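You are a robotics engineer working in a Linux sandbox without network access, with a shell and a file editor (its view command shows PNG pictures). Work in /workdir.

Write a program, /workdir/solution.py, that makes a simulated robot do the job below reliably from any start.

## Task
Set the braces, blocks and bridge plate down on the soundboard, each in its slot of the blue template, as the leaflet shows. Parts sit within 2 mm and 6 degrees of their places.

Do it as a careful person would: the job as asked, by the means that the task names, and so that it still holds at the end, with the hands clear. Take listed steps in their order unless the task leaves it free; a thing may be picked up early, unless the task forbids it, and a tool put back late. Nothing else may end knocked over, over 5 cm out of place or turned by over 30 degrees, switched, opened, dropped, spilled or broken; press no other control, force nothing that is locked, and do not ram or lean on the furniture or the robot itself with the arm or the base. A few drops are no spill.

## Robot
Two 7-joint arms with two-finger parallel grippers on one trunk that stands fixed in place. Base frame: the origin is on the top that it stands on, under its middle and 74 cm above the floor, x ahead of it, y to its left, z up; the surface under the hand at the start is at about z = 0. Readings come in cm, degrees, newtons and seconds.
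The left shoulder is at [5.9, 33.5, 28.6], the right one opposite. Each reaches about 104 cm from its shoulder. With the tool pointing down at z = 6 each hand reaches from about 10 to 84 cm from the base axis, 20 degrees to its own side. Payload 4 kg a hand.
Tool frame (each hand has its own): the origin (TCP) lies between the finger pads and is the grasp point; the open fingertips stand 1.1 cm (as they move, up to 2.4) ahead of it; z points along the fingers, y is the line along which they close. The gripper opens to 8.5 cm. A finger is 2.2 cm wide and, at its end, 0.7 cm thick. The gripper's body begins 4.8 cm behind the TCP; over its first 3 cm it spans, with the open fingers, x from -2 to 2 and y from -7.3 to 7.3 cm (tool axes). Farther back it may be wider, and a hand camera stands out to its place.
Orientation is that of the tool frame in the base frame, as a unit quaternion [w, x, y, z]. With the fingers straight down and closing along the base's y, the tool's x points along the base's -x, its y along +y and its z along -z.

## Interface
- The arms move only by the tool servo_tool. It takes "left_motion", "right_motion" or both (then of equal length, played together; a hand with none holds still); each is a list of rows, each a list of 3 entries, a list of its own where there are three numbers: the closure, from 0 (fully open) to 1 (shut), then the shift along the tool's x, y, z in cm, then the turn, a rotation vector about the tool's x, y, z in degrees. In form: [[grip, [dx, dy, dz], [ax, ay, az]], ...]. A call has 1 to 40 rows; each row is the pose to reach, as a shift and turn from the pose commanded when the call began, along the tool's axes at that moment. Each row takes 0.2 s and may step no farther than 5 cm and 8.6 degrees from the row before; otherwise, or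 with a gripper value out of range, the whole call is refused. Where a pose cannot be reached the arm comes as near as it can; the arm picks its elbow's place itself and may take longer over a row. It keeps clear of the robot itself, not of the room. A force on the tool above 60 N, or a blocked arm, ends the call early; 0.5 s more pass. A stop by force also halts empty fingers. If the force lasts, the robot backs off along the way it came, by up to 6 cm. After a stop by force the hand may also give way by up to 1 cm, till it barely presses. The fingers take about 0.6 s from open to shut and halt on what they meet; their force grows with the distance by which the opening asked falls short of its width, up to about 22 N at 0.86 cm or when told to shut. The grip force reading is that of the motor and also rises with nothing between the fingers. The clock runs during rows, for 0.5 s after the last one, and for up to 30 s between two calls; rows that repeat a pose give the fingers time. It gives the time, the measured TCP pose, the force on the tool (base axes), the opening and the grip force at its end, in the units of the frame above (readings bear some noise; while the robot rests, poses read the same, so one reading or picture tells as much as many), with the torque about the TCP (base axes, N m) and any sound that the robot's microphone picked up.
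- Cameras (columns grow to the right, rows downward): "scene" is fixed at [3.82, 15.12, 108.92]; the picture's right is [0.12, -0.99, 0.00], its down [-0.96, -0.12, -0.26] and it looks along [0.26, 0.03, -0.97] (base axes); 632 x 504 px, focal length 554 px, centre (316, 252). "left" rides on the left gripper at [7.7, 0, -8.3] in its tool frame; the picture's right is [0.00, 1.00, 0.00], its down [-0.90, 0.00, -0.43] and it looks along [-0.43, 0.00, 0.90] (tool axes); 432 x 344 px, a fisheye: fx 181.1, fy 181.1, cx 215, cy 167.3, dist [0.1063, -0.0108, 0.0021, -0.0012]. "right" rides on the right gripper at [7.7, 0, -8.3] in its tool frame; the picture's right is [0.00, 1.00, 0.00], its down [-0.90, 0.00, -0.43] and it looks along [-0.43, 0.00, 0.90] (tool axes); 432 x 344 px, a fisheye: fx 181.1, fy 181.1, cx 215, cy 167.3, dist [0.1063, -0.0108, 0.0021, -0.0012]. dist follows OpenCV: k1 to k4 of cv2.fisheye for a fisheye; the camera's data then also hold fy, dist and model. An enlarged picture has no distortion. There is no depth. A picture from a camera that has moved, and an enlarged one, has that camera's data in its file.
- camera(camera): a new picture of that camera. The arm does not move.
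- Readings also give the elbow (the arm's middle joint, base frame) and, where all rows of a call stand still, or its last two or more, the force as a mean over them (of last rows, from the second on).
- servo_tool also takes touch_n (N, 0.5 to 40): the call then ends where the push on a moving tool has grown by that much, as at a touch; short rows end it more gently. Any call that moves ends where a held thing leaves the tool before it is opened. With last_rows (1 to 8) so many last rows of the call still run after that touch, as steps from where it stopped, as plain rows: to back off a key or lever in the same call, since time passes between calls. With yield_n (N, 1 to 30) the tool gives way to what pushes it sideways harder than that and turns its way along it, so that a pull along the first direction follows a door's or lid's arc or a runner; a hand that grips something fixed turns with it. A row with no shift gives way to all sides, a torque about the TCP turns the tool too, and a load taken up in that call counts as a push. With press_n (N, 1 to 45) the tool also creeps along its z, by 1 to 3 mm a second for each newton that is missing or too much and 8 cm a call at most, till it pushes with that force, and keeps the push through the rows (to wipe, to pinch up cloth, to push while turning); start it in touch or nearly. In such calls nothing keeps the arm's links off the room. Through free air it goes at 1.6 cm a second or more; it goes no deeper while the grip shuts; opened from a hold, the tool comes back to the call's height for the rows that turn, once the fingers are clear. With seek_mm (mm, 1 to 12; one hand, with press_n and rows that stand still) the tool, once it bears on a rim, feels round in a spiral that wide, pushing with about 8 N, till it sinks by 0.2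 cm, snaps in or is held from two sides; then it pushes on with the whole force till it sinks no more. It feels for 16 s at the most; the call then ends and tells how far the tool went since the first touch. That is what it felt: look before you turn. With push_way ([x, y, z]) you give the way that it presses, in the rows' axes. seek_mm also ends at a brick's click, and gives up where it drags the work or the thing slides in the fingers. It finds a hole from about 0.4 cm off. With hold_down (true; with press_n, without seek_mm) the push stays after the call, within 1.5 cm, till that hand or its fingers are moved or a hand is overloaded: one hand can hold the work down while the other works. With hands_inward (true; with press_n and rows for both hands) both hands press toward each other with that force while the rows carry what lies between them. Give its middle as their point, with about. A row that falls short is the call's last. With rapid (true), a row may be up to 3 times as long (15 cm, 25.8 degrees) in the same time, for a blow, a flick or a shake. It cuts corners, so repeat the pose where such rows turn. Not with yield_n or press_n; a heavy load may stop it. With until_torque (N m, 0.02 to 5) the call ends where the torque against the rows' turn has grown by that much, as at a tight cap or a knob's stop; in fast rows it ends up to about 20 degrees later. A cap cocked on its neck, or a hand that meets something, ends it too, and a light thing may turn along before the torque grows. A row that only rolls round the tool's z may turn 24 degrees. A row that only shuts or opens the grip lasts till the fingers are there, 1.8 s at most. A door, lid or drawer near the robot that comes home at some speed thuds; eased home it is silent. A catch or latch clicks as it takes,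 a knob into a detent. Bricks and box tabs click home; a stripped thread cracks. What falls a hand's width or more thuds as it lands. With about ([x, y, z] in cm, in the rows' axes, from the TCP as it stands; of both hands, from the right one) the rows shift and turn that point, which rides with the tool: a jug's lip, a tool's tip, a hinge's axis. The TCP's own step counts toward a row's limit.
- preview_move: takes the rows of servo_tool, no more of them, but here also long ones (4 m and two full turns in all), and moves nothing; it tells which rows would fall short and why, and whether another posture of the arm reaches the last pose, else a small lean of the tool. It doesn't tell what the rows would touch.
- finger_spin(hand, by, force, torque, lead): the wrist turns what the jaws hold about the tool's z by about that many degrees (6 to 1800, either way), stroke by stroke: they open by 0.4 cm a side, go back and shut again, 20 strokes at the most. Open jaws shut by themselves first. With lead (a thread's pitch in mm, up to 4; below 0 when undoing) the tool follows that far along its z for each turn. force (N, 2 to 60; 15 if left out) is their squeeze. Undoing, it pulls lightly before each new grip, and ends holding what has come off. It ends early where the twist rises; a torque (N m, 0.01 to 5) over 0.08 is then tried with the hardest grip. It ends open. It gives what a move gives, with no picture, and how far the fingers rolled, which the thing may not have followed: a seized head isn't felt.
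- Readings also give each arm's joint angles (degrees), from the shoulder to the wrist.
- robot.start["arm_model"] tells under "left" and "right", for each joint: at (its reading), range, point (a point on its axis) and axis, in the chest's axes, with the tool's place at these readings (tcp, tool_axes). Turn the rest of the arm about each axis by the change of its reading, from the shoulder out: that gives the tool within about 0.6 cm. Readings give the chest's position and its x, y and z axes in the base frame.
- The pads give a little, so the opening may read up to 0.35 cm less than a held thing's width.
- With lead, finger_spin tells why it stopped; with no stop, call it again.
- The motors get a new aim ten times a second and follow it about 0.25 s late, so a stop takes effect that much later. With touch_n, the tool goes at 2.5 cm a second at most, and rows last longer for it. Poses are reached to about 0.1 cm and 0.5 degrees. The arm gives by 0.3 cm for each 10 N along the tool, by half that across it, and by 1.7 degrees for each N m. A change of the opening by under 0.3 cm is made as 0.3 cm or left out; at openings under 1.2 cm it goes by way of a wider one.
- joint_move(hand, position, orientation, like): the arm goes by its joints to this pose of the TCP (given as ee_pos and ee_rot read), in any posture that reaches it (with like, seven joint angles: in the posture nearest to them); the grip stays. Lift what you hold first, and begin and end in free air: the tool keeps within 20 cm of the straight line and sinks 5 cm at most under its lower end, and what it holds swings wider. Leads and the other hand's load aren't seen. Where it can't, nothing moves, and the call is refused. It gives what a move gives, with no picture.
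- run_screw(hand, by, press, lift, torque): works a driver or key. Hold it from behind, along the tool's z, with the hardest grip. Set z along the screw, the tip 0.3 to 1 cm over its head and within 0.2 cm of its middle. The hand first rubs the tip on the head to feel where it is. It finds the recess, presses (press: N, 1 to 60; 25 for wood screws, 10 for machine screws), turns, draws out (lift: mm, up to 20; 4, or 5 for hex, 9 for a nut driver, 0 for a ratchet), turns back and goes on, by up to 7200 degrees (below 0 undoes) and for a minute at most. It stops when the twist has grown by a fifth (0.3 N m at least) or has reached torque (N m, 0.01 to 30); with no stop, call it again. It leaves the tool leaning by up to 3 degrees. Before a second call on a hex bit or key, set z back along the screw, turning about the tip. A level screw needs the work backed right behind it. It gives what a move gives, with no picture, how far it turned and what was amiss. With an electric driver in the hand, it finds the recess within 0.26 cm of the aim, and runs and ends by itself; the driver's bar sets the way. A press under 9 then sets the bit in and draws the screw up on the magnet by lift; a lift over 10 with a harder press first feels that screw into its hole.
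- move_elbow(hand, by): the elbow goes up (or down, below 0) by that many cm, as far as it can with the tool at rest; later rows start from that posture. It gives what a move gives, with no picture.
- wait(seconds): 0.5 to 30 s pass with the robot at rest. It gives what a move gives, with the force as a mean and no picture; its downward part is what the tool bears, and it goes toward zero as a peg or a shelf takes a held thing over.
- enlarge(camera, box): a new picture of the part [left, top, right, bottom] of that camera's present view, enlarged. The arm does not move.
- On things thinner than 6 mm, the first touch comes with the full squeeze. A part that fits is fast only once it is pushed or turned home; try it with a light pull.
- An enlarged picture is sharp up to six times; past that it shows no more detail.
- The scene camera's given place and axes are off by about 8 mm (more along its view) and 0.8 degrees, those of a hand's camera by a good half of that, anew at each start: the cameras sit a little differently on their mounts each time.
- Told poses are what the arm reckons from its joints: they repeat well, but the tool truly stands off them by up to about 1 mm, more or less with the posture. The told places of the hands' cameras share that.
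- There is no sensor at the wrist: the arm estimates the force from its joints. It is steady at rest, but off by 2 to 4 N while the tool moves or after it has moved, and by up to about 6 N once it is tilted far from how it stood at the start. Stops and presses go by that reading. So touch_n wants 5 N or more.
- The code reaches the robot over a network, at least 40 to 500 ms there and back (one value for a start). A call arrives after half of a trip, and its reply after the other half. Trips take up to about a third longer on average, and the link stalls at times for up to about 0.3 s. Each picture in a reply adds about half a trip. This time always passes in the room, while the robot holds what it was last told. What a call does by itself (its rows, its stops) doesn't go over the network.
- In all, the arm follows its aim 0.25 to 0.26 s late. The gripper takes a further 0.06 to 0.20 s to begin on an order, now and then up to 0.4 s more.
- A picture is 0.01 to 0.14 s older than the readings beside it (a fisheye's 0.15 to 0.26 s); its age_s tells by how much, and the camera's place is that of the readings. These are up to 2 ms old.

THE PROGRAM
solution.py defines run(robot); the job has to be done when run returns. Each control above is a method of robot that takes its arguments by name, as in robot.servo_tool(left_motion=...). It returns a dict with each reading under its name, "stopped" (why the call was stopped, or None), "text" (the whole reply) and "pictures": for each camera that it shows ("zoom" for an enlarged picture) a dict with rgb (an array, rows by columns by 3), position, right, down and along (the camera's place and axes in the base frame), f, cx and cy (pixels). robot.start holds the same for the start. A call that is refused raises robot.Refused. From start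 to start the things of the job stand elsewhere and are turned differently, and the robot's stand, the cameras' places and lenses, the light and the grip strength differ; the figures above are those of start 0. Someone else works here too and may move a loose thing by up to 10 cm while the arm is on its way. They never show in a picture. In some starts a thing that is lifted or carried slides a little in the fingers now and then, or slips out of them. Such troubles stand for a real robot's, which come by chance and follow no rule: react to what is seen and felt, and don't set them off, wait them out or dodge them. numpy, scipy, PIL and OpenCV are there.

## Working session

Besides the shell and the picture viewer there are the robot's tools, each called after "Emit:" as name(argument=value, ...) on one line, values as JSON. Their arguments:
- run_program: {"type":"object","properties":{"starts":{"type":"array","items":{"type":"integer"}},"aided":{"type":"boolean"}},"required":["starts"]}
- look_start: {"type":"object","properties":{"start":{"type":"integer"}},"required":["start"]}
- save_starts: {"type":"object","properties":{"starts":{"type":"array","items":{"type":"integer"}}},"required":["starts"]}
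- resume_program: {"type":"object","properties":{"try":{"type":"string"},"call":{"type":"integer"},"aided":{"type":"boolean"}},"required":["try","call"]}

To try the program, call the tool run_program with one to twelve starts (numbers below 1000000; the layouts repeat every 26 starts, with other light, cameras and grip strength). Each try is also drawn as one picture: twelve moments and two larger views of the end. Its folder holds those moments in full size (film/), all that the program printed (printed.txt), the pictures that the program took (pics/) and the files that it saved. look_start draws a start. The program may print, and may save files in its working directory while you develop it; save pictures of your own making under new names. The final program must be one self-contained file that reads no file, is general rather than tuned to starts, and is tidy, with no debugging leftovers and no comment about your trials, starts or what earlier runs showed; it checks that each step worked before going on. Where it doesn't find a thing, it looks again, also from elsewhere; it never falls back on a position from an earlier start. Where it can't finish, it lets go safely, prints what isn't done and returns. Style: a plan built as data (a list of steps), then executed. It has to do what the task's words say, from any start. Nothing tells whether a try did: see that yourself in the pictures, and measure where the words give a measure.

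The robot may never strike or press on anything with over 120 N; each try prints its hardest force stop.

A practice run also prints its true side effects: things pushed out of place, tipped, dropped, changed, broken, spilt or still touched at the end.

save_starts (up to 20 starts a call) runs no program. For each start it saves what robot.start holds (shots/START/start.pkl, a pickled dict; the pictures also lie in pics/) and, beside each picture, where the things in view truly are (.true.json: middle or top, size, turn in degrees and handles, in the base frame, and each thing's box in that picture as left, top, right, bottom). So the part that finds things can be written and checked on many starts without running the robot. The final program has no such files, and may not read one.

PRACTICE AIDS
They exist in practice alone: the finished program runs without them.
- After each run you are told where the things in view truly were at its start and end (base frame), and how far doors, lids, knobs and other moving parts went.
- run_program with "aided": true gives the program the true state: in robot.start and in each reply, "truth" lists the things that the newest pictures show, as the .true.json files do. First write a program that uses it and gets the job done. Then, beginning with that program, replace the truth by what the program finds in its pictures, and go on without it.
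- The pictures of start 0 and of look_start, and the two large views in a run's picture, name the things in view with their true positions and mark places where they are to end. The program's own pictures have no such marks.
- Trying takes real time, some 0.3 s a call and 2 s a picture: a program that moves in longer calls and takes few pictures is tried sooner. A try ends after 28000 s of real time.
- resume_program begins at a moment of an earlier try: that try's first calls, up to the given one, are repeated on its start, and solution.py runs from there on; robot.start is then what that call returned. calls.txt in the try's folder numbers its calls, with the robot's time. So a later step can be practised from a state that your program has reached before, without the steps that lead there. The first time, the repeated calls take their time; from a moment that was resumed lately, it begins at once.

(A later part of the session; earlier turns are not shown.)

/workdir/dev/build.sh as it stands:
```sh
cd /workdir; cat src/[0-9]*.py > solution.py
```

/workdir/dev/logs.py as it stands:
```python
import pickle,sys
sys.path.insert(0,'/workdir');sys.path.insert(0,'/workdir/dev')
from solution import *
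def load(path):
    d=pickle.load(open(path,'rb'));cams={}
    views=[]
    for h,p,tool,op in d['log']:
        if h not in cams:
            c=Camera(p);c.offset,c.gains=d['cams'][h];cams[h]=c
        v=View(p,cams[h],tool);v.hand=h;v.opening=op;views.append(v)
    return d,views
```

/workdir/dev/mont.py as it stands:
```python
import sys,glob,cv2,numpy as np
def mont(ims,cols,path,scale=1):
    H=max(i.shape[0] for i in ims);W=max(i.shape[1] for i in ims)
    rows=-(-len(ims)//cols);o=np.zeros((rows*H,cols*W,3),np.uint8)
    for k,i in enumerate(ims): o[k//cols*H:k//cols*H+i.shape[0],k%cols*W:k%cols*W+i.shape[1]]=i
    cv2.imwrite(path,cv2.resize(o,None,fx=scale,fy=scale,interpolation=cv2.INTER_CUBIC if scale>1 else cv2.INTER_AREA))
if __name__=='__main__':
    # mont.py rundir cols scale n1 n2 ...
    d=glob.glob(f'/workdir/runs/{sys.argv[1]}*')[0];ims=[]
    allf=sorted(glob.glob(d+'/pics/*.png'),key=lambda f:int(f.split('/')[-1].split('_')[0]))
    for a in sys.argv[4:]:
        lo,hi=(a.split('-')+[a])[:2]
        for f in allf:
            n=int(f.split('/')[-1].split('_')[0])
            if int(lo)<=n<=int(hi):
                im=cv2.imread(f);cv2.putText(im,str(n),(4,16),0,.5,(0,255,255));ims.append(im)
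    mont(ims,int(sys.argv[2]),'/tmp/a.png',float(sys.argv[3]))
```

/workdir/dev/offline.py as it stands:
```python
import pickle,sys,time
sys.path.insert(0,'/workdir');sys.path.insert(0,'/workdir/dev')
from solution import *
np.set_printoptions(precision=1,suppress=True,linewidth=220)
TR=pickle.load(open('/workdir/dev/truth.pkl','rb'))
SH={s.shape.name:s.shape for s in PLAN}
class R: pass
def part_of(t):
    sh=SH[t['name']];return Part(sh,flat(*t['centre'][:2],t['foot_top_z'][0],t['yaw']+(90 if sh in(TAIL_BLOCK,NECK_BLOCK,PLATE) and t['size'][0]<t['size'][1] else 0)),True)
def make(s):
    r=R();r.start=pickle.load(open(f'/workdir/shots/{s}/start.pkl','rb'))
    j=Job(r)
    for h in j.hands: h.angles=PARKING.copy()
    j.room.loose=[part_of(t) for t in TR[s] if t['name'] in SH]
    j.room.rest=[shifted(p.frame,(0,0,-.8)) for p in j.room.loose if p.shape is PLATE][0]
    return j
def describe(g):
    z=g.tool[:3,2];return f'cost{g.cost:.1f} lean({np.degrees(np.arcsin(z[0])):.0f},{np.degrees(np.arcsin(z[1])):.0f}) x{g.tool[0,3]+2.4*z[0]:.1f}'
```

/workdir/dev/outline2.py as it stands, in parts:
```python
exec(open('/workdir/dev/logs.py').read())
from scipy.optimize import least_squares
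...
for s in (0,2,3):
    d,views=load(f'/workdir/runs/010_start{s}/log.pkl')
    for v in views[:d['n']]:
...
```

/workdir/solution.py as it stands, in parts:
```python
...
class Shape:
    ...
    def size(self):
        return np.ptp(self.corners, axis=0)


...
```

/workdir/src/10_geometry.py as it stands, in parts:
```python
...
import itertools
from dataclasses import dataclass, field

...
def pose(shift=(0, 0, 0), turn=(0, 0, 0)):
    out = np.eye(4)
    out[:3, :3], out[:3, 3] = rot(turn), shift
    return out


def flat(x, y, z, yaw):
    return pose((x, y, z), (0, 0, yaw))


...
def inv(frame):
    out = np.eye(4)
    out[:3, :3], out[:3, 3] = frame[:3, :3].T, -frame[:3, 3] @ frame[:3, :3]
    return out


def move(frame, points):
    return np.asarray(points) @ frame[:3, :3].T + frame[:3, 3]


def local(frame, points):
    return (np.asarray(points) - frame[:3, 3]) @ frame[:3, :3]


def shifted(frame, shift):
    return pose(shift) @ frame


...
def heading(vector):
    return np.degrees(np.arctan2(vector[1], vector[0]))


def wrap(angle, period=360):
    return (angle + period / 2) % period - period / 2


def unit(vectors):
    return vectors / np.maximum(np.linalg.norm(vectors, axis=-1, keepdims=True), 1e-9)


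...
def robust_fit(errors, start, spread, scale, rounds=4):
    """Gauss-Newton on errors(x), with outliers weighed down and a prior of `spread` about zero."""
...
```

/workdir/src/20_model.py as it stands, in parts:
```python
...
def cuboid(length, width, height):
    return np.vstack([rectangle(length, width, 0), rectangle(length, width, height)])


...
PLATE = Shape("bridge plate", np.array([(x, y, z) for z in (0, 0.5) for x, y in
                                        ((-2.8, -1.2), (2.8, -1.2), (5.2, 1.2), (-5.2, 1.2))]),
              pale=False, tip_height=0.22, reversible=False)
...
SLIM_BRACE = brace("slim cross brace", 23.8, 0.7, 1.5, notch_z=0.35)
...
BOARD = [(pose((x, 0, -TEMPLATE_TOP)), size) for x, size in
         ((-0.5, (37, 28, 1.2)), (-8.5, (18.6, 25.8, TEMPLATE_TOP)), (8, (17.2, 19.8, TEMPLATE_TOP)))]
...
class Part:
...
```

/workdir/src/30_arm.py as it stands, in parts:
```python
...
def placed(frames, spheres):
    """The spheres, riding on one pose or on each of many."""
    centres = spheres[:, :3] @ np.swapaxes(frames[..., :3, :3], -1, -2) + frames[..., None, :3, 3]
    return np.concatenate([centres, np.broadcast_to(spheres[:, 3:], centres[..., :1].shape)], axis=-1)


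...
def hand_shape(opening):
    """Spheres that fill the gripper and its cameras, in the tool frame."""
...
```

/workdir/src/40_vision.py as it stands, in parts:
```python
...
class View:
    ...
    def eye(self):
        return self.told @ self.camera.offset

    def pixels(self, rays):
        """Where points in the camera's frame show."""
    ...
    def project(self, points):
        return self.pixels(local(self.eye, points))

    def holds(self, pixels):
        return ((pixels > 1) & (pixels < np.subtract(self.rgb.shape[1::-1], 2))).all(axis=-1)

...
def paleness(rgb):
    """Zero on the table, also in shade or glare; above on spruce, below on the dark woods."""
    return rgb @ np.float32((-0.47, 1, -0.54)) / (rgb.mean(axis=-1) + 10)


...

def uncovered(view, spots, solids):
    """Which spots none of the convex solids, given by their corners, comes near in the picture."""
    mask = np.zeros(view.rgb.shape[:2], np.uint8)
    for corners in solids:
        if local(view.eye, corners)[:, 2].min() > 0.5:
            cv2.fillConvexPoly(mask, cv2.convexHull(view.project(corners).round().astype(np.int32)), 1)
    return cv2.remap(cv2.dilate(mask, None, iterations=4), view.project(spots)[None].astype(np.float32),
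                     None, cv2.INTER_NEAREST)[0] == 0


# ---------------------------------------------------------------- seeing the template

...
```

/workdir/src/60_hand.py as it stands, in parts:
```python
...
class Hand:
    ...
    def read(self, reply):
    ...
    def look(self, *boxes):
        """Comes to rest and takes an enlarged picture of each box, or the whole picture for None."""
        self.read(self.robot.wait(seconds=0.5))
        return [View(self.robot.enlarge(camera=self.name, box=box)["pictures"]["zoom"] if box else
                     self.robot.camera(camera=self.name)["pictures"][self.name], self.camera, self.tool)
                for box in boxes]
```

View /tmp/a.png

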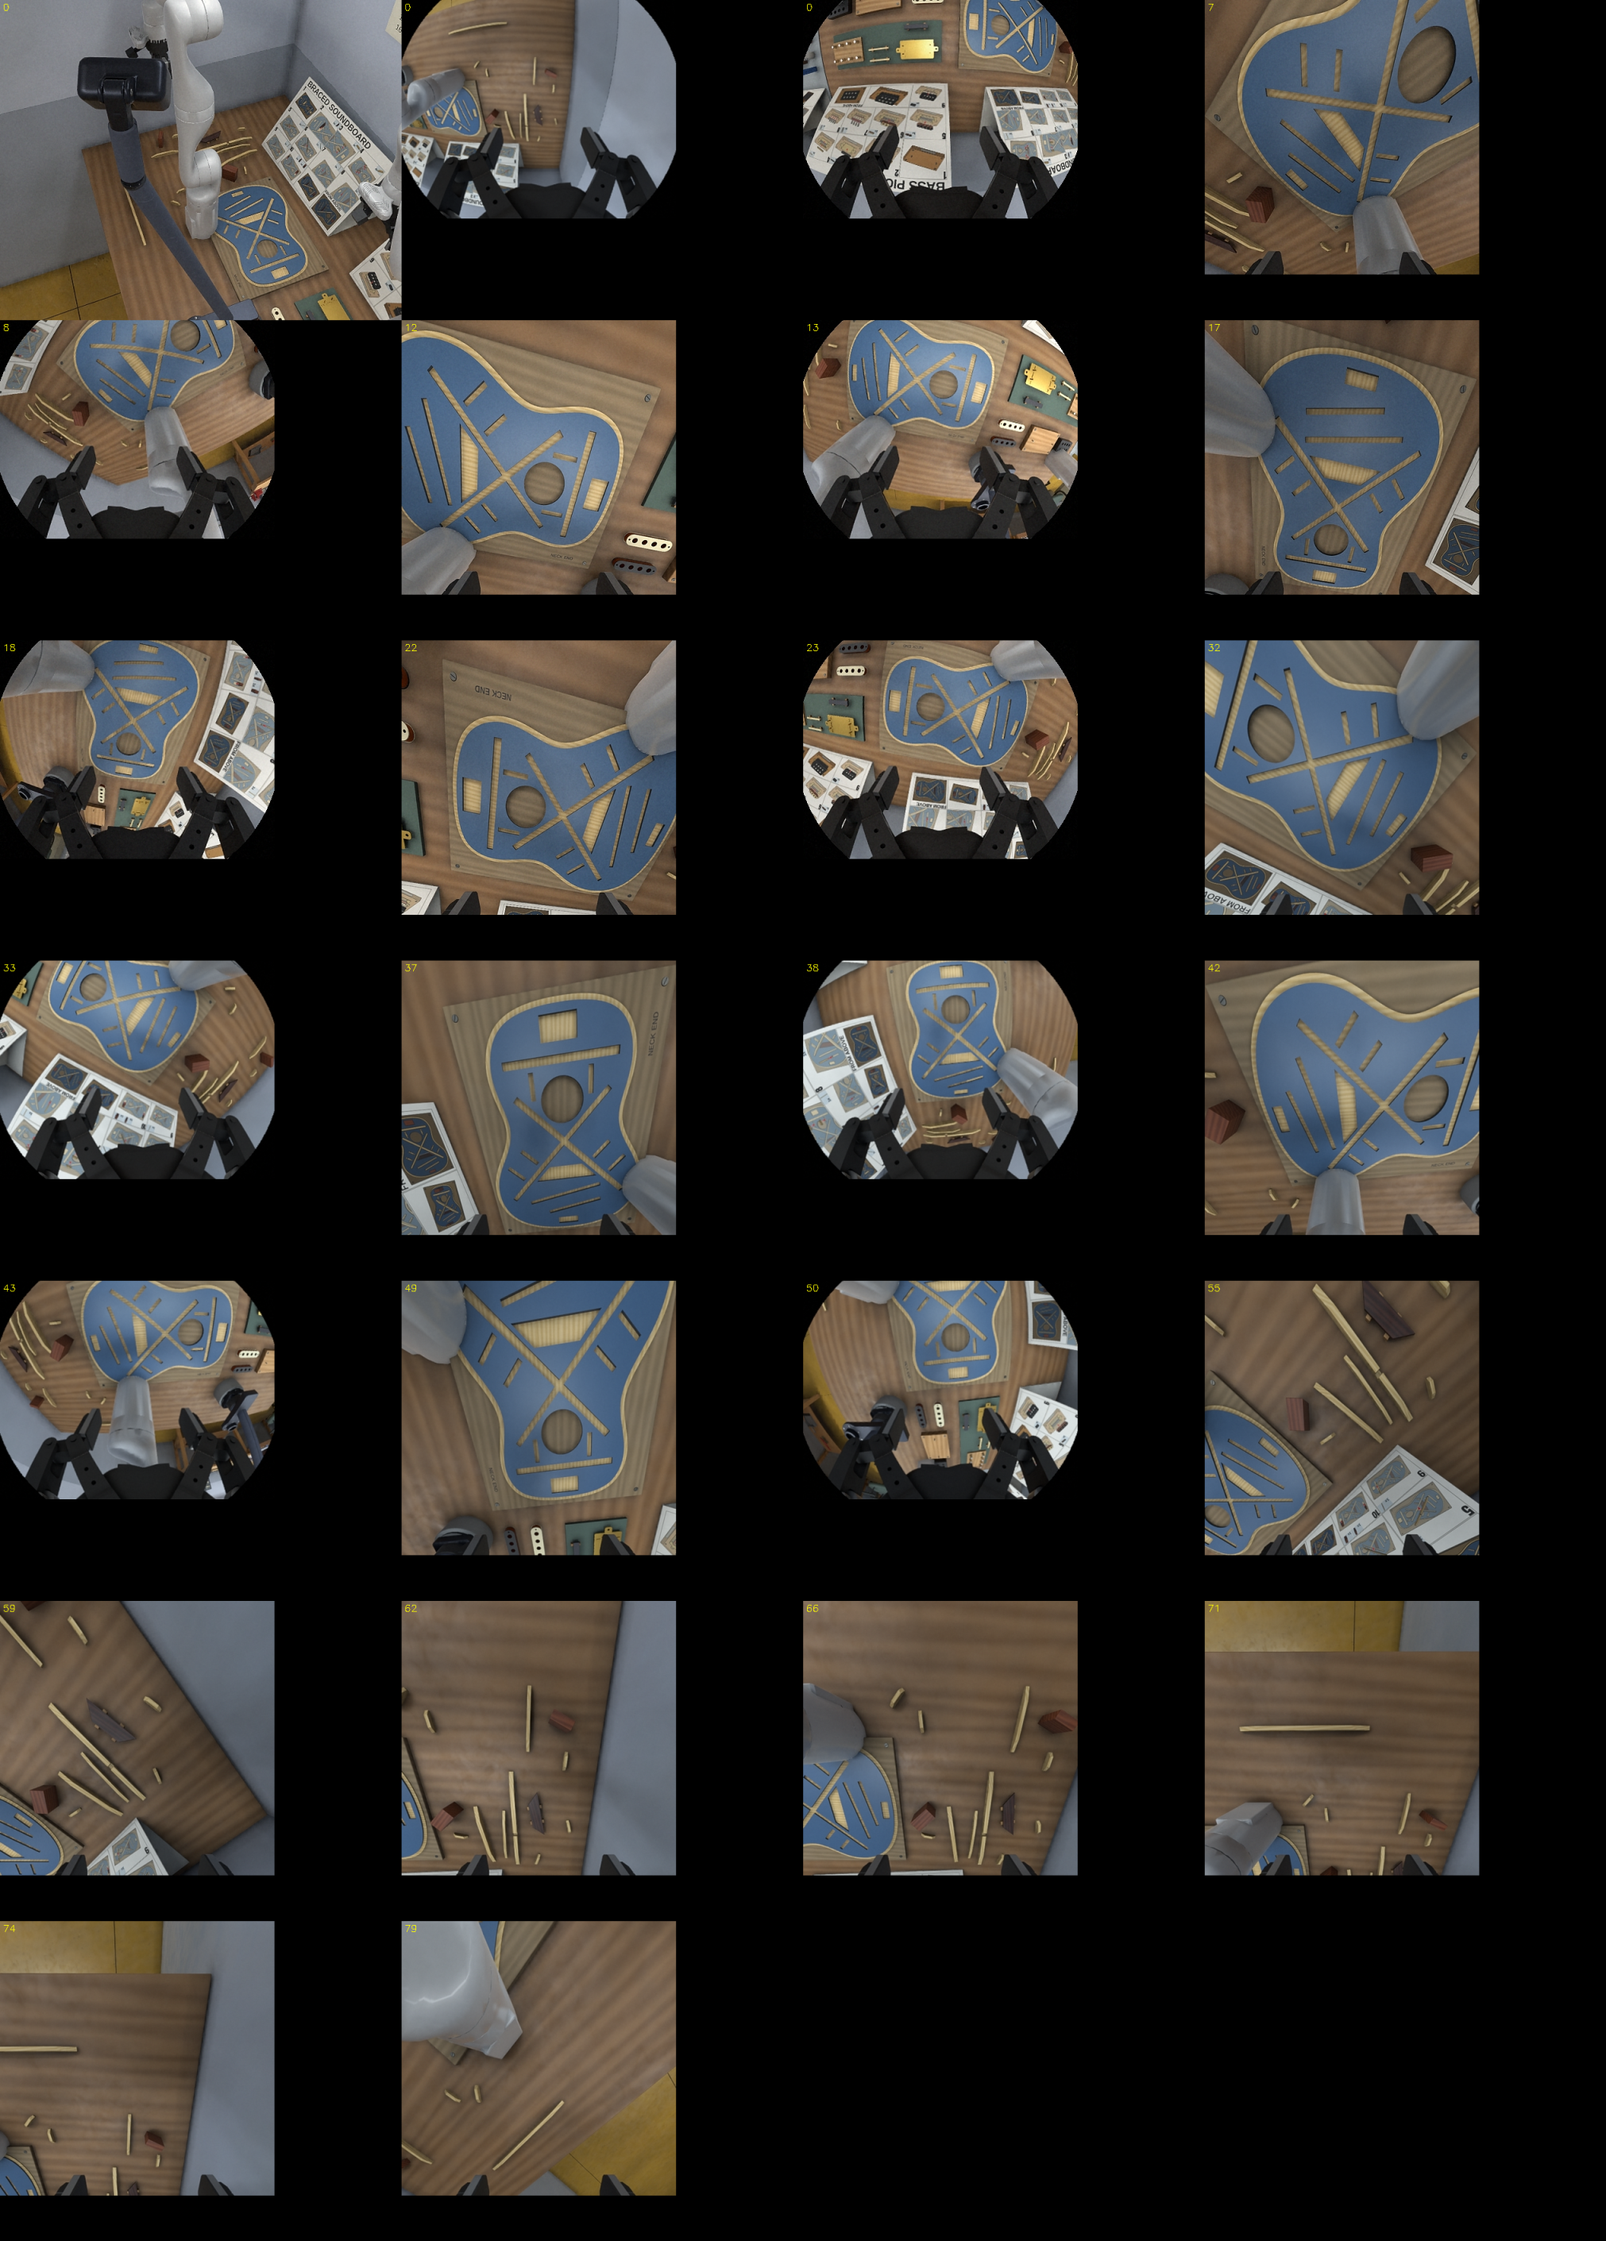

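```bash
cd /workdir; python3 - <<'E'
s=open('src/40_vision.py').read()
s=s.replace('''    def holds(self, pixels):''','''    def rays(self, pixels):
        """The directions in which an enlarged picture's pixels look."""
        offsets = (pixels - (self.picture["cx"], self.picture["cy"])) / self.picture["f"]
        return unit(np.dstack([*np.moveaxis(offsets, -1, 0), np.ones(offsets.shape[:-1])]) @ self.eye[:3, :3].T)

    def on_plane(self, pixels, z):
        rays = self.rays(pixels)[0]
        return self.eye[:3, 3] + rays * ((z - self.eye[2, 3]) / np.minimum(rays[:, 2:], -0.05))

    def outline(self, corners):
        """The outline of a convex solid, clockwise in the picture."""
        return cv2.convexHull(self.project(corners).astype(np.float32))[:, 0]

    def cover(self, solids):
        """The mask of convex solids, each given by its corners."""
        mask = np.zeros(self.rgb.shape[:2], np.uint8)
        for corners in solids:
            cv2.fillConvexPoly(mask, (self.outline(corners).clip(-1e5, 1e5) * 8).astype(np.int32), 1, shift=3)
        return mask

    def behind(self, spheres):
        """The mask of what spheres hide."""
        height, width = self.rgb.shape[:2]
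        rays = self.rays(np.dstack(np.meshgrid(np.arange(1.5, width, 4), np.arange(1.5, height, 4))))
        centres, radii = spheres[:, :3] - self.eye[:3, 3], spheres[:, 3] + 0.15
        grazing = (centres ** 2).sum(axis=1) - radii ** 2
        hit = (rays @ centres[grazing > 1].T > np.sqrt(grazing[grazing > 1])).any(axis=-1)
        return cv2.resize(cv2.dilate(hit.astype(np.uint8), None), (width, height), interpolation=cv2.INTER_NEAREST)

    def holds(self, pixels):''')
a=s.index('def uncovered');b=s.index('# ---------------------------------------------------------------- seeing the template')
s=s[:a]+'''def grown(mask, by):
    return cv2.dilate(mask, None, iterations=by)


def uncovered(view, spots, solids):
    """Which spots none of the convex solids comes near in the picture."""
    mask = grown(view.cover([corners for corners in solids if local(view.eye, corners)[:, 2].min() > 0.5]), 4)
    return cv2.remap(mask, view.project(spots)[None].astype(np.float32), None, cv2.INTER_NEAREST)[0] == 0


'''+s[b:]
open('src/40_vision.py','w').write(s)
E
cat > src/45_parts.py <<'E'


# ---------------------------------------------------------------- seeing the loose parts

GOOD_MATCH = 0.68


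class Patch:
    """A patch of pale or of dark wood in a view."""

    def __init__(self, view, pale, mask, clear, hidden):
        self.view, self.pale, self.mask, self.clear = view, pale, mask, clear
        self.pixels = np.argwhere(mask)[:, ::-1]
        rim = grown(1 - mask, 1) & mask
        self.whole = not (rim & grown(hidden, 2)).any()
        self.rim = np.argwhere(rim & ~grown(1 - clear, 2))[:, ::-1]

    def match(self, part):
        """The share that the patch and the part's outline have in common."""
        model = self.view.cover([part.corners]) & self.clear
        common = cv2.countNonZero(model & self.mask)
        return common / (cv2.countNonZero(model) + len(self.pixels) - common)

    def fitted(self, part):
        """The part, slid and turned on its support till its outline lies on the patch's."""
        def slid(x):
            middle = part.middle * (1, 1, 0)
            return flat(*(middle + (x[0], x[1], 0)), x[2]) @ shifted(part.frame, -middle)

        def errors(x):
            polygon = self.view.outline(move(slid(x), part.shape.corners))
            normals = unit(np.roll(polygon, -1, axis=0) - polygon)[:, ::-1] * (1, -1)
            return (rim @ normals.T - (polygon * normals).sum(axis=1)).max(axis=1)

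        rim, x = self.rim[::len(self.rim) // 300 + 1], np.zeros(3)
        for scale in (4, 2, 1, 1):
            x = robust_fit(errors, x, (2, 2, 20), scale, rounds=2)
        return replace(part, frame=slid(x))

    def guesses(self, shape, stance):
        """The two likeliest ways in which a shape in that stance could make the patch."""
        lying = Part(shape, stance)
        spots = self.view.on_plane(self.pixels[::3], lying.middle[2])[:, :2]
        axes = np.linalg.eigh(np.cov(spots.T))[1]
        runs = spots @ axes
        middle = axes @ (runs.min(axis=0) + runs.max(axis=0)) / 2
        length = np.ptp(lying.corners, axis=0).max()
        if not 0.6 * length < np.ptp(runs[:, 1]) < 1.2 * length + 2.5:
            return []
        turns = (0, 180) if length > 6 or shape.pale else range(0, 180, 15)
        parts = [Part(shape, flat(*middle, 0, heading(axes[:, 1]) + turn) @ shifted(stance, -lying.middle * (1, 1, 0)))
                 for turn in turns]
        return sorted(parts, key=self.match)[-2:]

    def recognised(self, stances):
        """The part that explains the patch best, of the shapes and stances given; or None."""
        parts = [self.fitted(guess) for shape, stance in stances if shape.pale == self.pale
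                 for guess in self.guesses(shape, stance)]
        best = max(parts, key=self.match, default=None)
        return best if best and self.match(best) > GOOD_MATCH else None


def patches(view, hidden, ignored):
    """The patches outside both masks: of what stands in front, and of what lies flat but is no table."""
    hidden = cv2.copyMakeBorder(hidden[1:-1, 1:-1], 1, 1, 1, 1, cv2.BORDER_CONSTANT, value=1)
    clear = 1 - (hidden | ignored)
    tone = cv2.GaussianBlur(paleness(view.rgb), (0, 0), 0.8)
    woody = view.rgb[..., 0] > 1.1 * view.rgb[..., 2] + 1
    found = []
    for pale, mask in ((True, tone > 0.033), (False, tone < -0.03)):
        mask = cv2.morphologyEx((mask & woody).astype(np.uint8), cv2.MORPH_OPEN, np.ones((2, 2)) if pale else None)
        count, labels, stats, _ = cv2.connectedComponentsWithStats(cv2.morphologyEx(mask, cv2.MORPH_CLOSE, None) & clear)
        found += [Patch(view, pale, (labels == label).astype(np.uint8), clear, hidden)
                  for label in range(1, count) if stats[label, cv2.CC_STAT_AREA] > 40]
    return [patch for patch in found if len(patch.rim) > 12]
E
sed -i 's/from dataclasses import dataclass, field/from dataclasses import dataclass, replace/' src/10_geometry.py
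sh dev/build.sh; cat > dev/t_patch.py <<'E'
exec(open('/workdir/dev/offline.py').read());exec(open('/workdir/dev/logs.py').read())
from mont import mont
ims=[]
ST=[(sh,pose()) for sh in SH.values() if sh is not SLIM_BRACE]+[(PLATE,pose((0,0,.8)))]
for s in map(int,sys.argv[1:]):
    j=make(s);d,views=load(f'/workdir/runs/010_start{s}/log.pkl');T=d['template']
    for k,v in enumerate(views):
        if v.picture.get('model')=='fisheye':continue
        t=time.time()
        hid=v.behind(np.vstack([j.room.fixed,placed(v.tool,hand_shape(8.5))]))
        ign=grown(v.cover([move(T@f,cuboid(*sz)) for f,sz in BOARD]),2)
        ps=patches(v,hid,ign);im=v.rgb.clip(0,255).astype(np.uint8)[...,::-1].copy();im[hid>0]//=2;im[ign>0]//=2
        out=[]
        for p in ps:
            im[p.rim[:,1],p.rim[:,0]]=(0,255,0) if p.whole else (0,0,255)
            if not p.whole:continue
            q=p.recognised(ST)
            if q is None: out.append('?%s%s'%('pale' if p.pale else 'dark',v.on_plane(p.pixels,1).mean(0)[:2]));continue
            tr=min(j.room.loose,key=lambda a:np.linalg.norm(a.middle-q.middle))
            e=local(tr.frame,q.frame[:3,3]);y=wrap(heading((inv(tr.frame)@q.frame)[:2,0]),360 if q.shape is PLATE else 180)
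            out.append(f"{q.shape.name[:7]}{'' if q.shape is tr.shape else '!'+tr.shape.name[:7]} {p.match(q):.2f} {e*10} {y:.0f}")
        print(s,k,'%.1fs'%(time.time()-t),' | '.join(out))
        if k>=d['n']: ims.append(im)
mont(ims[:6],3,'/tmp/a.png')
E
python3 dev/t_patch.py 0 3 2
```

```text
0 0 0.1s short b 0.83 [ 0.3 -1.3  0. ] -2 | long to 0.85 [-0.4  2.5  0. ] -1 | short b 0.75 [-0.9  1.   0. ] -1
0 2 0.0s ?pale[ 45.6 -23.9] | ?pale[ 40.4 -23.9] | ?pale[ 37.5 -23.9] | short b 0.78 [-1.7  0.9  0. ] 11 | ?dark[ 48.3 -19.8] | ?dark[ 45.2 -19.8] | ?dark[ 42.3 -20.1] | ?dark[ 33.3 -20.7] | ?dark[ 30.  -23.9] | ?dark[ 29.4 -25.7] | ?dark[ 23.7 -25.6]
0 4 0.0s short b 0.84 [-1.3 -2.5  0. ] 4
0 6 0.0s short b 0.72 [-0.5 -4.   0. ] -11 | ?dark[19.  -1.9] | ?dark[21.2 -7.1] | ?dark[ 20.2 -19.8] | ?dark[ 24.1 -20.3] | ?dark[ 29.6 -23.8] | ?dark[61.7 11.8]
0 8 0.0s short b 0.86 [0.5 0.4 0. ] -1 | short b 0.79 [ 0.4 -2.1  0. ] 3 | ?pale[ 64.4 -14.8] | ?dark[ 60.4 -13.8]
0 10 0.1s ?pale[57.  -9.1] | ?pale[59.7 -8.2] | ?pale[59.2 -3. ] | ?pale[64.4 -4. ] | ?pale[61.9 -2.9] | ?pale[59.5  1. ] | ?pale[60.2  2.3] | short b 0.87 [ 1.5 -1.2  0. ] -5 | ?pale[63.9  4. ] | ?dark[60.  -6.7] | ?dark[60.7  0.1]
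0 12 0.1s short b 0.91 [-0.9  0.2  0. ] 0 | long to 0.92 [-1.1 -0.3  0. ] 0 | short b 0.79 [-1.2 -0.2  0. ] -8 | short b 0.85 [ 0.1 -0.3  0. ] -9 | short b 0.85 [ 1.  -0.9  0. ] -3
0 14 0.0s ?pale[ 41.9 -24. ] | ?pale[ 47.9 -26.7] | ?pale[ 47.9 -33.5] | ?dark[ 29.7 -23.7] | ?dark[ 24.4 -23.9] | ?dark[ 25.1 -27.1]
0 16 0.1s short b 0.87 [ 3.3 -0.4  0. ] 2 | wide cr!slim cr 0.77 [ 0.5 -1.9  0. ] 1 | short b 0.88 [ 1.7 -0.4  0. ] -0 | short b 0.88 [-1.4  0.7  0. ] -1 | transve 0.95 [ 1.5 -1.7  0. ] -0 | ?pale[61.1 25.2] | long to 0.89 [ 2.3 -1.   0. ] -0 | short b 0.81 [ 1.2 -2.2  0. ] 1 | ?pale[60.  18.7] | ?pale[69.7 15.8] | short b 0.78 [-0.6 -1.6  0. ] 3 | ?pale[73.9  4.7] | ?pale[70.7  3.8] | bridge  0.96 [-1.   3.6 -8. ] 0 | tail bl 0.95 [ 0.1 -0.1  0. ] 1 | ?dark[70.4 20.9] | ?dark[59.1  7.1]
0 17 0.1s short b 0.89 [ 0.3 -1.6  0. ] -1 | short b 0.74 [ 4.  -1.6  0. ] 0 | ?pale[47.3 32.9] | ?pale[28.2 30.6] | short b 0.76 [-2.3  1.9  0. ] 5 | transve 0.81 [ 1.3 -3.2  0. ] 1 | long to 0.74 [ 3.3 -2.4  0. ] 0 | short b 0.69 [ 2.2 -3.2  0. ] 12 | neck bl 0.93 [ 0.  -0.4  0. ] 0 | bridge  0.90 [0.7 0.8 0. ] 0 | bridge !tail bl 0.78 [-25.7  -6.4   0. ] 3
0 18 0.1s short t 0.92 [0.4 1.3 0. ] -1 | short b 0.85 [ 0.6 -1.7  0. ] 1 | short b 0.75 [ 4.2 -0.3  0. ] 1 | short b 0.76 [ 1.9 -0.4  0. ] 3 | short b 0.72 [-0.2  1.5  0. ] -6 | transve 0.81 [ 1.7 -3.7  0. ] -1 | long to 0.75 [ 0.  -2.3  0. ] -1 | ?pale[32.6 20.5] | bridge  0.92 [0.1 0.6 0. ] -0 | tail bl 0.96 [-0.1 -0.   0. ] 2
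0 19 0.1s short b 0.85 [2.7 0.2 0. ] -0 | short b 0.88 [ 1.9 -0.2  0. ] 0 | short b 0.93 [-1.1  0.9  0. ] -0 | long to 0.88 [ 2.3 -1.   0. ] -0 | short b 0.73 [-1.1 -2.6  0. ] -8 | short b 0.84 [-3. -3.  0.] 1 | bridge  0.96 [ 3.8  3.2 -8. ] -0 | tail bl 0.90 [-0.4 -1.   0. ] 1
0 20 0.0s bridge !tail bl 0.68 [ 11.9 -15.3   8. ] -31
3 0 0.0s short b 0.90 [ 0.1 -1.6  0. ] 7 | long to 0.90 [-0.4  2.9  0. ] -0
3 2 0.0s ?pale[ 39.8 -33.9]
3 4 0.0s ?pale[ 46.5 -34. ]
3 6 0.0s ?pale[58.3 -1.8] | ?pale[61.1 -2. ] | ?dark[ 29.7 -33.8] | ?dark[61.3 -4.2]
3 8 0.0s long to 0.94 [1.5 2.7 0. ] 0 | short b 0.91 [-0.4 -3.8  0. ] 5 | ?pale[57.7 -3.9]
3 10 0.0s ?pale[ 62.9 -15.8] | ?pale[57.2 -4.3] | ?dark[ 59.5 -16.5]
3 12 0.0s long to 0.90 [-1.4  2.   0. ] -0
3 14 0.0s ?pale[ 46.2 -34. ] | ?pale[ 40.2 -34. ] | ?dark[ 24.7 -35. ]
3 16 0.1s short b 0.95 [-1.8 -0.3  0. ] 1 | wide cr 0.96 [ 1.6 -0.3  0. ] 0 | wide cr!slim cr 0.83 [ 1.5 -0.3  0. ] -0 | transve 0.89 [ 1.  -0.1  0. ] -0 | long to 0.93 [ 0.6 -1.   0. ] -0 | ?pale[68.8 13. ] | short b 0.84 [-2.3  1.6  0. ] 4 | short b 0.85 [-1.5  0.3  0. ] -2 | bridge  0.95 [ 0.2  4.3 -8. ] 0 | ?dark[58.4  2.6] | ?dark[70.5  2.5] | ?dark[62.8 -0.3]
3 17 0.1s short b 0.71 [2.7 0.9 0. ] -3 | short b 0.88 [1.3 3.4 0. ] -2 | short b 0.90 [0.9 1.2 0. ] -2 | short b 0.90 [-2.9  0.3  0. ] 1 | wide cr 0.95 [ 0.6 -2.2  0. ] 0 | wide cr!slim cr 0.75 [ 2.6 -2.2  0. ] 0 | transve 0.85 [ 0.8 -2.8  0. ] -0 | long to 0.78 [-1.2 -3.5  0. ] 0 | short b 0.78 [-2.2  3.6  0. ] -7 | ?pale[72.2  6.5] | short b 0.78 [-1.   5.4  0. ] 4 | bridge  0.94 [1.6 0.5 0. ] 1
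3 18 0.1s short t 0.86 [2.1 1.3 0. ] -0 | short b 0.89 [2.3 2.7 0. ] 1 | short b 0.80 [-0.3  1.7  0. ] 2 | wide cr 0.91 [ 2.5 -1.3  0. ] 0 | short b 0.73 [-2.7  1.3  0. ] 4 | wide cr!slim cr 0.77 [ 3.9 -1.2  0. ] -1 | transve 0.84 [ 3.5 -1.8  0. ] -0 | short b 0.84 [0.1 6.5 0. ] -3 | long to 0.77 [ 2.2 -3.4  0. ] -1 | short b 0.86 [-4.3 -2.2  0. ] 0 | bridge  0.90 [0.9 0.3 0. ] -0
3 19 0.1s short b 0.91 [-0.3  1.4  0. ] 0 | transve 0.89 [ 2.5 -0.6  0. ] -0 | long to 0.87 [ 1.1 -2.4  0. ] -0 | short b 0.74 [-2.3  1.2  0. ] -7 | short b 0.87 [-3.5 -0.4  0. ] 1 | tail bl 0.96 [-0.  -0.8  0. ] 1
2 0 0.0s short b 0.87 [-0.8 -1.1  0. ] 2 | short b 0.87 [ 4.2 -2.1  0. ] -5 | ?dark[21.6 49.6]
2 2 0.0s ?pale[28.5  1.1] | ?pale[24.4  1.1] | ?pale[14.3 -3.8] | ?dark[15.   1.2] | ?dark[ 8.7 -0.6]
2 4 0.0s ?pale[41.8 21.7] | ?pale[43.6 22.2] | ?pale[46.3 19.7] | ?pale[42.4 18.2] | ?pale[49.9 15.3] | ?dark[45.5 24.6] | ?dark[45.5 21.7] | ?dark[45.9 16.1]
2 6 0.0s ?pale[23.8  1.3] | ?pale[29.4  1.2] | ?dark[14.7  1.2]
2 8 0.1s ?pale[42.2 17.9] | ?pale[45.8 17.3] | ?pale[42.3 25.3] | short b 0.86 [-3.2 -0.5  0. ] 3 | ?pale[43.5 36.2] | ?pale[41.3 39.6] | neck bl 0.97 [ 0.6 -0.4  0. ] -1 | ?dark[45.5 16.3]
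2 10 0.1s ?pale[41.8 20.9] | ?pale[45.  22.4] | ?pale[44.8 31.6] | ?pale[44.8 32.6] | ?pale[45.1 34.2] | ?pale[53.  33.6] | ?dark[45.1 18. ] | ?dark[45.  23.5] | ?dark[45.3 30.3]
2 12 0.0s short b 0.89 [ 4.4 -2.4  0. ] -1
2 14 0.0s ?pale[30.5  0.7] | ?dark[9.5 0.7]
2 16 0.1s wide cr 0.95 [0.5 0.4 0. ] 0 | long to 0.93 [0.4 0.2 0. ] 0 | short b 0.94 [-0.9 -0.7  0. ] -1 | transve 0.91 [0.3 0.2 0. ] -1 | short b 0.87 [0.6 0.8 0. ] 1 | ?pale[51.4 57.4] | ?pale[52.8 47.3] | ?pale[41.8 29.3] | neck bl 0.97 [0.1 1.3 0. ] -1
2 17 0.1s short b 0.88 [-0.8  0.1  0. ] 1 | short b!bridge  0.92 [43.2 71.4 -8. ] 5 | wide cr 0.96 [ 1.3 -1.3  0. ] 0 | long to 0.93 [ 1.  -1.6  0. ] 0 | short b 0.74 [-1.6 -0.4  0. ] -0 | transve 0.95 [ 0.8 -1.9  0. ] -0 | short b 0.81 [1.3 2.  0. ] 3 | bridge  0.93 [-2.5 -0.  -8. ] 1 | neck bl 0.97 [-0.6  1.3  0. ] -1
2 18 0.1s short t 0.83 [1.  0.5 0. ] -0 | short b 0.87 [-0.5  1.4  0. ] 3 | short b 0.84 [-1.8 -1.   0. ] 1 | wide cr 0.91 [ 2.2 -0.4  0. ] 0 | long to 0.91 [ 3.1 -0.6  0. ] -0 | short b!bridge  0.78 [44.5 72.2 -8. ] 4 | short b 0.79 [-0.8  3.7  0. ] 8 | short b 0.87 [-2.1 -1.5  0. ] -1 | tail bl 0.95 [0.9 0.9 0. ] 0 | bridge  0.91 [ 2.7 -1.1 -8. ] 1 | neck bl 0.97 [-1.9  1.3  0. ] -1
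2 19 0.1s short t 0.94 [0.3 1.6 0. ] -0 | short b 0.92 [0.1 0.1 0. ] 0 | short b 0.88 [ 0.2 -0.   0. ] -0 | short b 0.95 [-1.1 -1.6  0. ] 1 | wide cr 0.93 [1.2 1.8 0. ] 0 | transve 0.78 [2.  0.9 0. ] -0 | long to 0.90 [1.8 1.7 0. ] -0 | short b!bridge  0.91 [44.3 73.6 -8. ] 4 | short b 0.75 [-1.1  1.7  0. ] -10 | bridge  0.94 [ 2.5  3.  -8. ] 0 | neck bl 0.97 [-0.2  0.4  0. ] 0
2 20 0.1s wide cr!slim cr 0.87 [0.  1.6 0. ] 0 | short t 0.93 [2.4 1.5 0. ] -0 | short b 0.84 [1.6 1.7 0. ] -0 | short b 0.91 [-1.8  0.7  0. ] 0 | short b 0.92 [-3.3 -1.7  0. ] 1 | tail bl 0.94 [0.7 1.7 0. ] -1
2 21 0.1s short t 0.79 [2.1 0.9 0. ] -0 | short b 0.89 [2.4 0.3 0. ] -0 | short b 0.83 [-1.9  2.6  0. ] -1 | short b 0.84 [-2.6 -1.6  0. ] -1 | tail bl 0.96 [0.6 1.6 0. ] -1
2 22 0.0s short b 0.94 [0.3 0.6 0. ] 0 | short b 0.93 [ 0.2 -0.2  0. ] -0 | wide cr!slim cr 0.93 [-0.5 -0.5  0. ] 1
```

View /tmp/a.png

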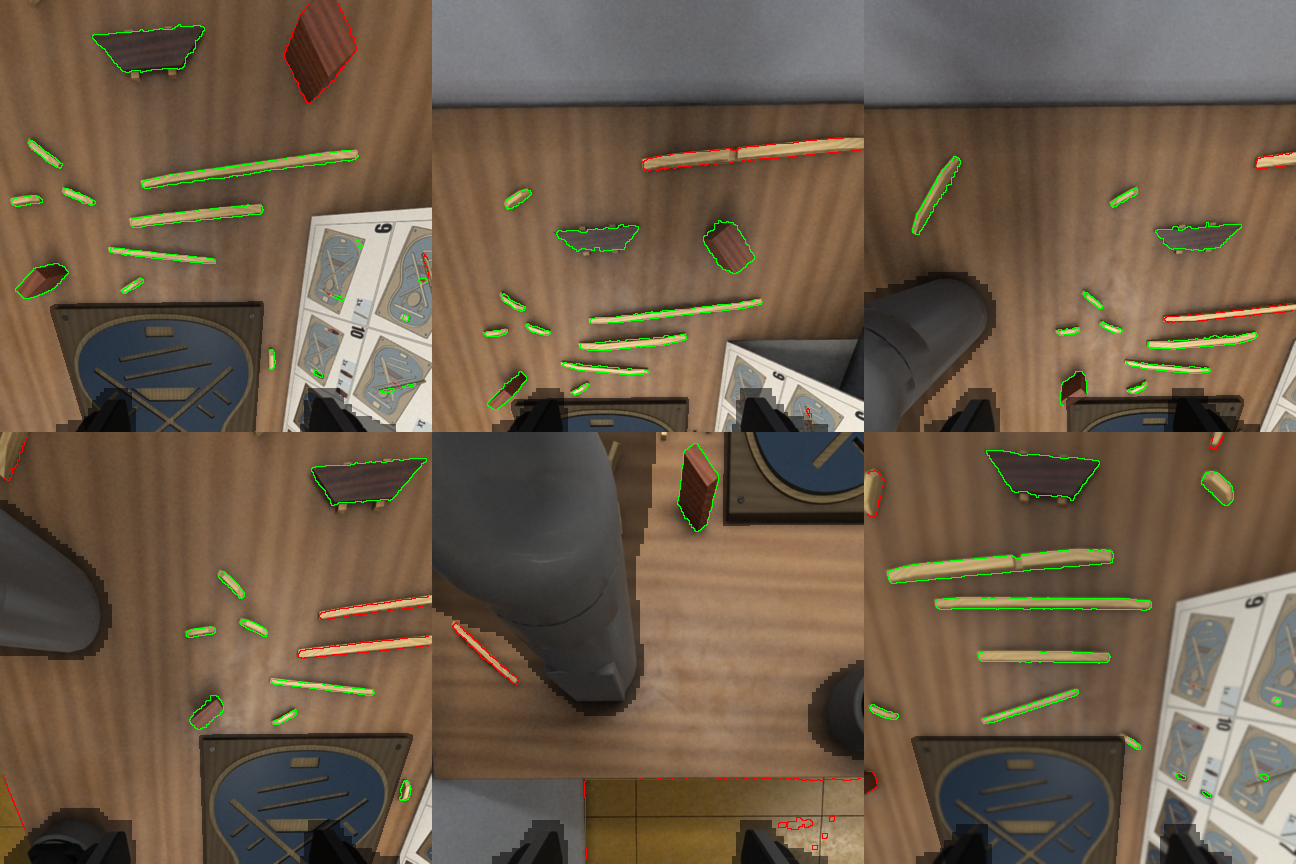

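```bash
cd /workdir; cat > /tmp/e.py <<'E'
exec(open('/workdir/dev/offline.py').read());exec(open('/workdir/dev/logs.py').read())
import solution
ST=[(sh,pose()) for sh in SH.values() if sh not in(SLIM_BRACE,PLATE)]+[(PLATE,pose((0,0,.8)))]
data=[]
for s in (0,2,3):
    j=make(s);d,views=load(f'/workdir/runs/010_start{s}/log.pkl');T=d['template']
    for k,v in enumerate(views):
        if v.picture.get('model')=='fisheye':continue
        hid=v.behind(np.vstack([j.room.fixed,placed(v.tool,hand_shape(8.5))]))
        ign=grown(v.cover([move(T@f,cuboid(*sz)) for f,sz in BOARD]),2)
        data.append((j,v,hid,ign))
def patches2(view, hidden, ignored,th,rel,blur):
    hidden = cv2.copyMakeBorder(hidden[1:-1, 1:-1], 1, 1, 1, 1, cv2.BORDER_CONSTANT, value=1)
    clear = 1 - (hidden | ignored)
    rgb=cv2.GaussianBlur(view.rgb,(0,0),blur)
    tone = paleness(rgb);lin=tone*(rgb.mean(-1)+10)
    woody = view.rgb[..., 0] > 1.1 * view.rgb[..., 2] + 1
    found = []
    for pale, mask in ((True, (tone > th)&(lin>rel*grown(lin,2))), (False, tone < -0.03)):
        mask = cv2.morphologyEx((mask & woody).astype(np.uint8), cv2.MORPH_OPEN, np.ones((2, 2)) if pale and 0 else np.ones((1,1)))
        count, labels, stats, _ = cv2.connectedComponentsWithStats(cv2.morphologyEx(mask, cv2.MORPH_CLOSE, None) & clear)
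        found += [Patch(view, pale, (labels == label).astype(np.uint8), clear, hidden)
                  for label in range(1, count) if stats[label, cv2.CC_STAT_AREA] > 40]
    return [patch for patch in found if len(patch.rim) > 12]
for th,rel,blur in((.033,0,.8),(.04,0,.8),(.045,0,.8),(.033,.4,.8),(.033,.5,.8),(.033,.5,.4),(.028,.5,.6),(.028,.6,.6),(.036,.5,.6)):
    R_=[];bad=0
    for j,v,hid,ign in data:
        for p in patches2(v,hid,ign,th,rel,blur):
            if not p.whole or not p.pale:continue
            q=p.recognised(ST)
            if q is None:continue
            tr=min(j.room.loose,key=lambda a:np.linalg.norm(a.middle-q.middle))
            if tr.shape.size[0]!=q.shape.size[0]: bad+=1;continue
            e=local(tr.frame,q.frame[:3,3]);y=wrap(heading((inv(tr.frame)@q.frame)[:2,0]),180)
            R_.append((p.match(q)*100,abs(e[0])*10,abs(e[1])*10,abs(y)))
    R_=np.array(R_);print(th,rel,blur,len(R_),bad,R_.mean(0),np.percentile(R_,[5,95],axis=0).ravel())
E
python3 /tmp/e.py
```

```text
0.033 0 0.8 119 3 [85.8  0.8  0.9  1.8] [73.5  0.   0.   0.1 95.   1.8  2.5  7.8]
0.04 0 0.8 107 6 [83.4  0.9  0.8  2.3] [69.5  0.   0.1  0.1 94.7  2.3  2.   9.4]
0.045 0 0.8 88 7 [82.1  1.   0.7  2.5] [70.   0.1  0.   0.  94.7  2.4  1.9 11.1]
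0.033 0.4 0.8 102 8 [85.   0.7  0.9  1.9] [71.1  0.1  0.1  0.  94.8  1.8  2.4  9.1]
0.033 0.5 0.8 81 8 [79.5  0.9  0.8  2.3] [70.2  0.1  0.   0.1 90.2  2.   2.4  7.9]
0.033 0.5 0.4 78 6 [79.   0.8  0.7  2.3] [69.7  0.1  0.   0.1 90.2  1.9  2.   6.9]
0.028 0.5 0.6 79 7 [79.4  0.8  0.7  2.3] [70.3  0.   0.   0.1 90.5  2.   2.2  7.2]
0.028 0.6 0.6 33 4 [75.3  1.1  0.6  3.2] [69.   0.2  0.1  0.  83.5  3.   1.4 14.9]
0.036 0.5 0.6 80 7 [78.9  0.8  0.8  2.5] [69.8  0.1  0.   0.1 90.   2.   2.3  8.2]
```

```bash
cd /workdir; sed -i 's/^for th,rel,blur in.*/for th,rel,blur in((.033,0,.8),(.03,0,.8),(.027,0,.8),(.024,0,.8),(.03,0,.5),(.027,0,.5),(.027,.25,.6),(.024,.25,.6)):/' /tmp/e.py; python3 /tmp/e.py
```

```text
0.033 0 0.8 119 3 [85.8  0.8  0.9  1.8] [73.5  0.   0.   0.1 95.   1.8  2.5  7.8]
0.03 0 0.8 122 3 [86.5  0.8  1.   1.5] [75.8  0.1  0.1  0.  94.3  1.8  2.4  6.5]
0.027 0 0.8 123 3 [87.1  0.7  1.   1.4] [75.1  0.   0.1  0.  95.3  1.9  2.5  6.3]
0.024 0 0.8 122 2 [87.5  0.7  1.   1.2] [75.9  0.1  0.1  0.1 95.2  1.8  2.6  4.4]
0.03 0 0.5 122 3 [87.   0.7  0.9  1.3] [77.3  0.1  0.1  0.  94.6  1.8  2.3  5.3]
0.027 0 0.5 123 3 [87.2  0.7  0.9  1.3] [75.8  0.1  0.1  0.  95.   1.9  2.3  6. ]
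0.027 0.25 0.6 121 3 [87.9  0.7  1.   1.1] [77.3  0.   0.   0.  95.   1.9  2.4  4.8]
0.024 0.25 0.6 122 3 [88.1  0.7  1.   1.4] [77.7  0.1  0.1  0.1 94.9  1.7  2.4  4.9]
```

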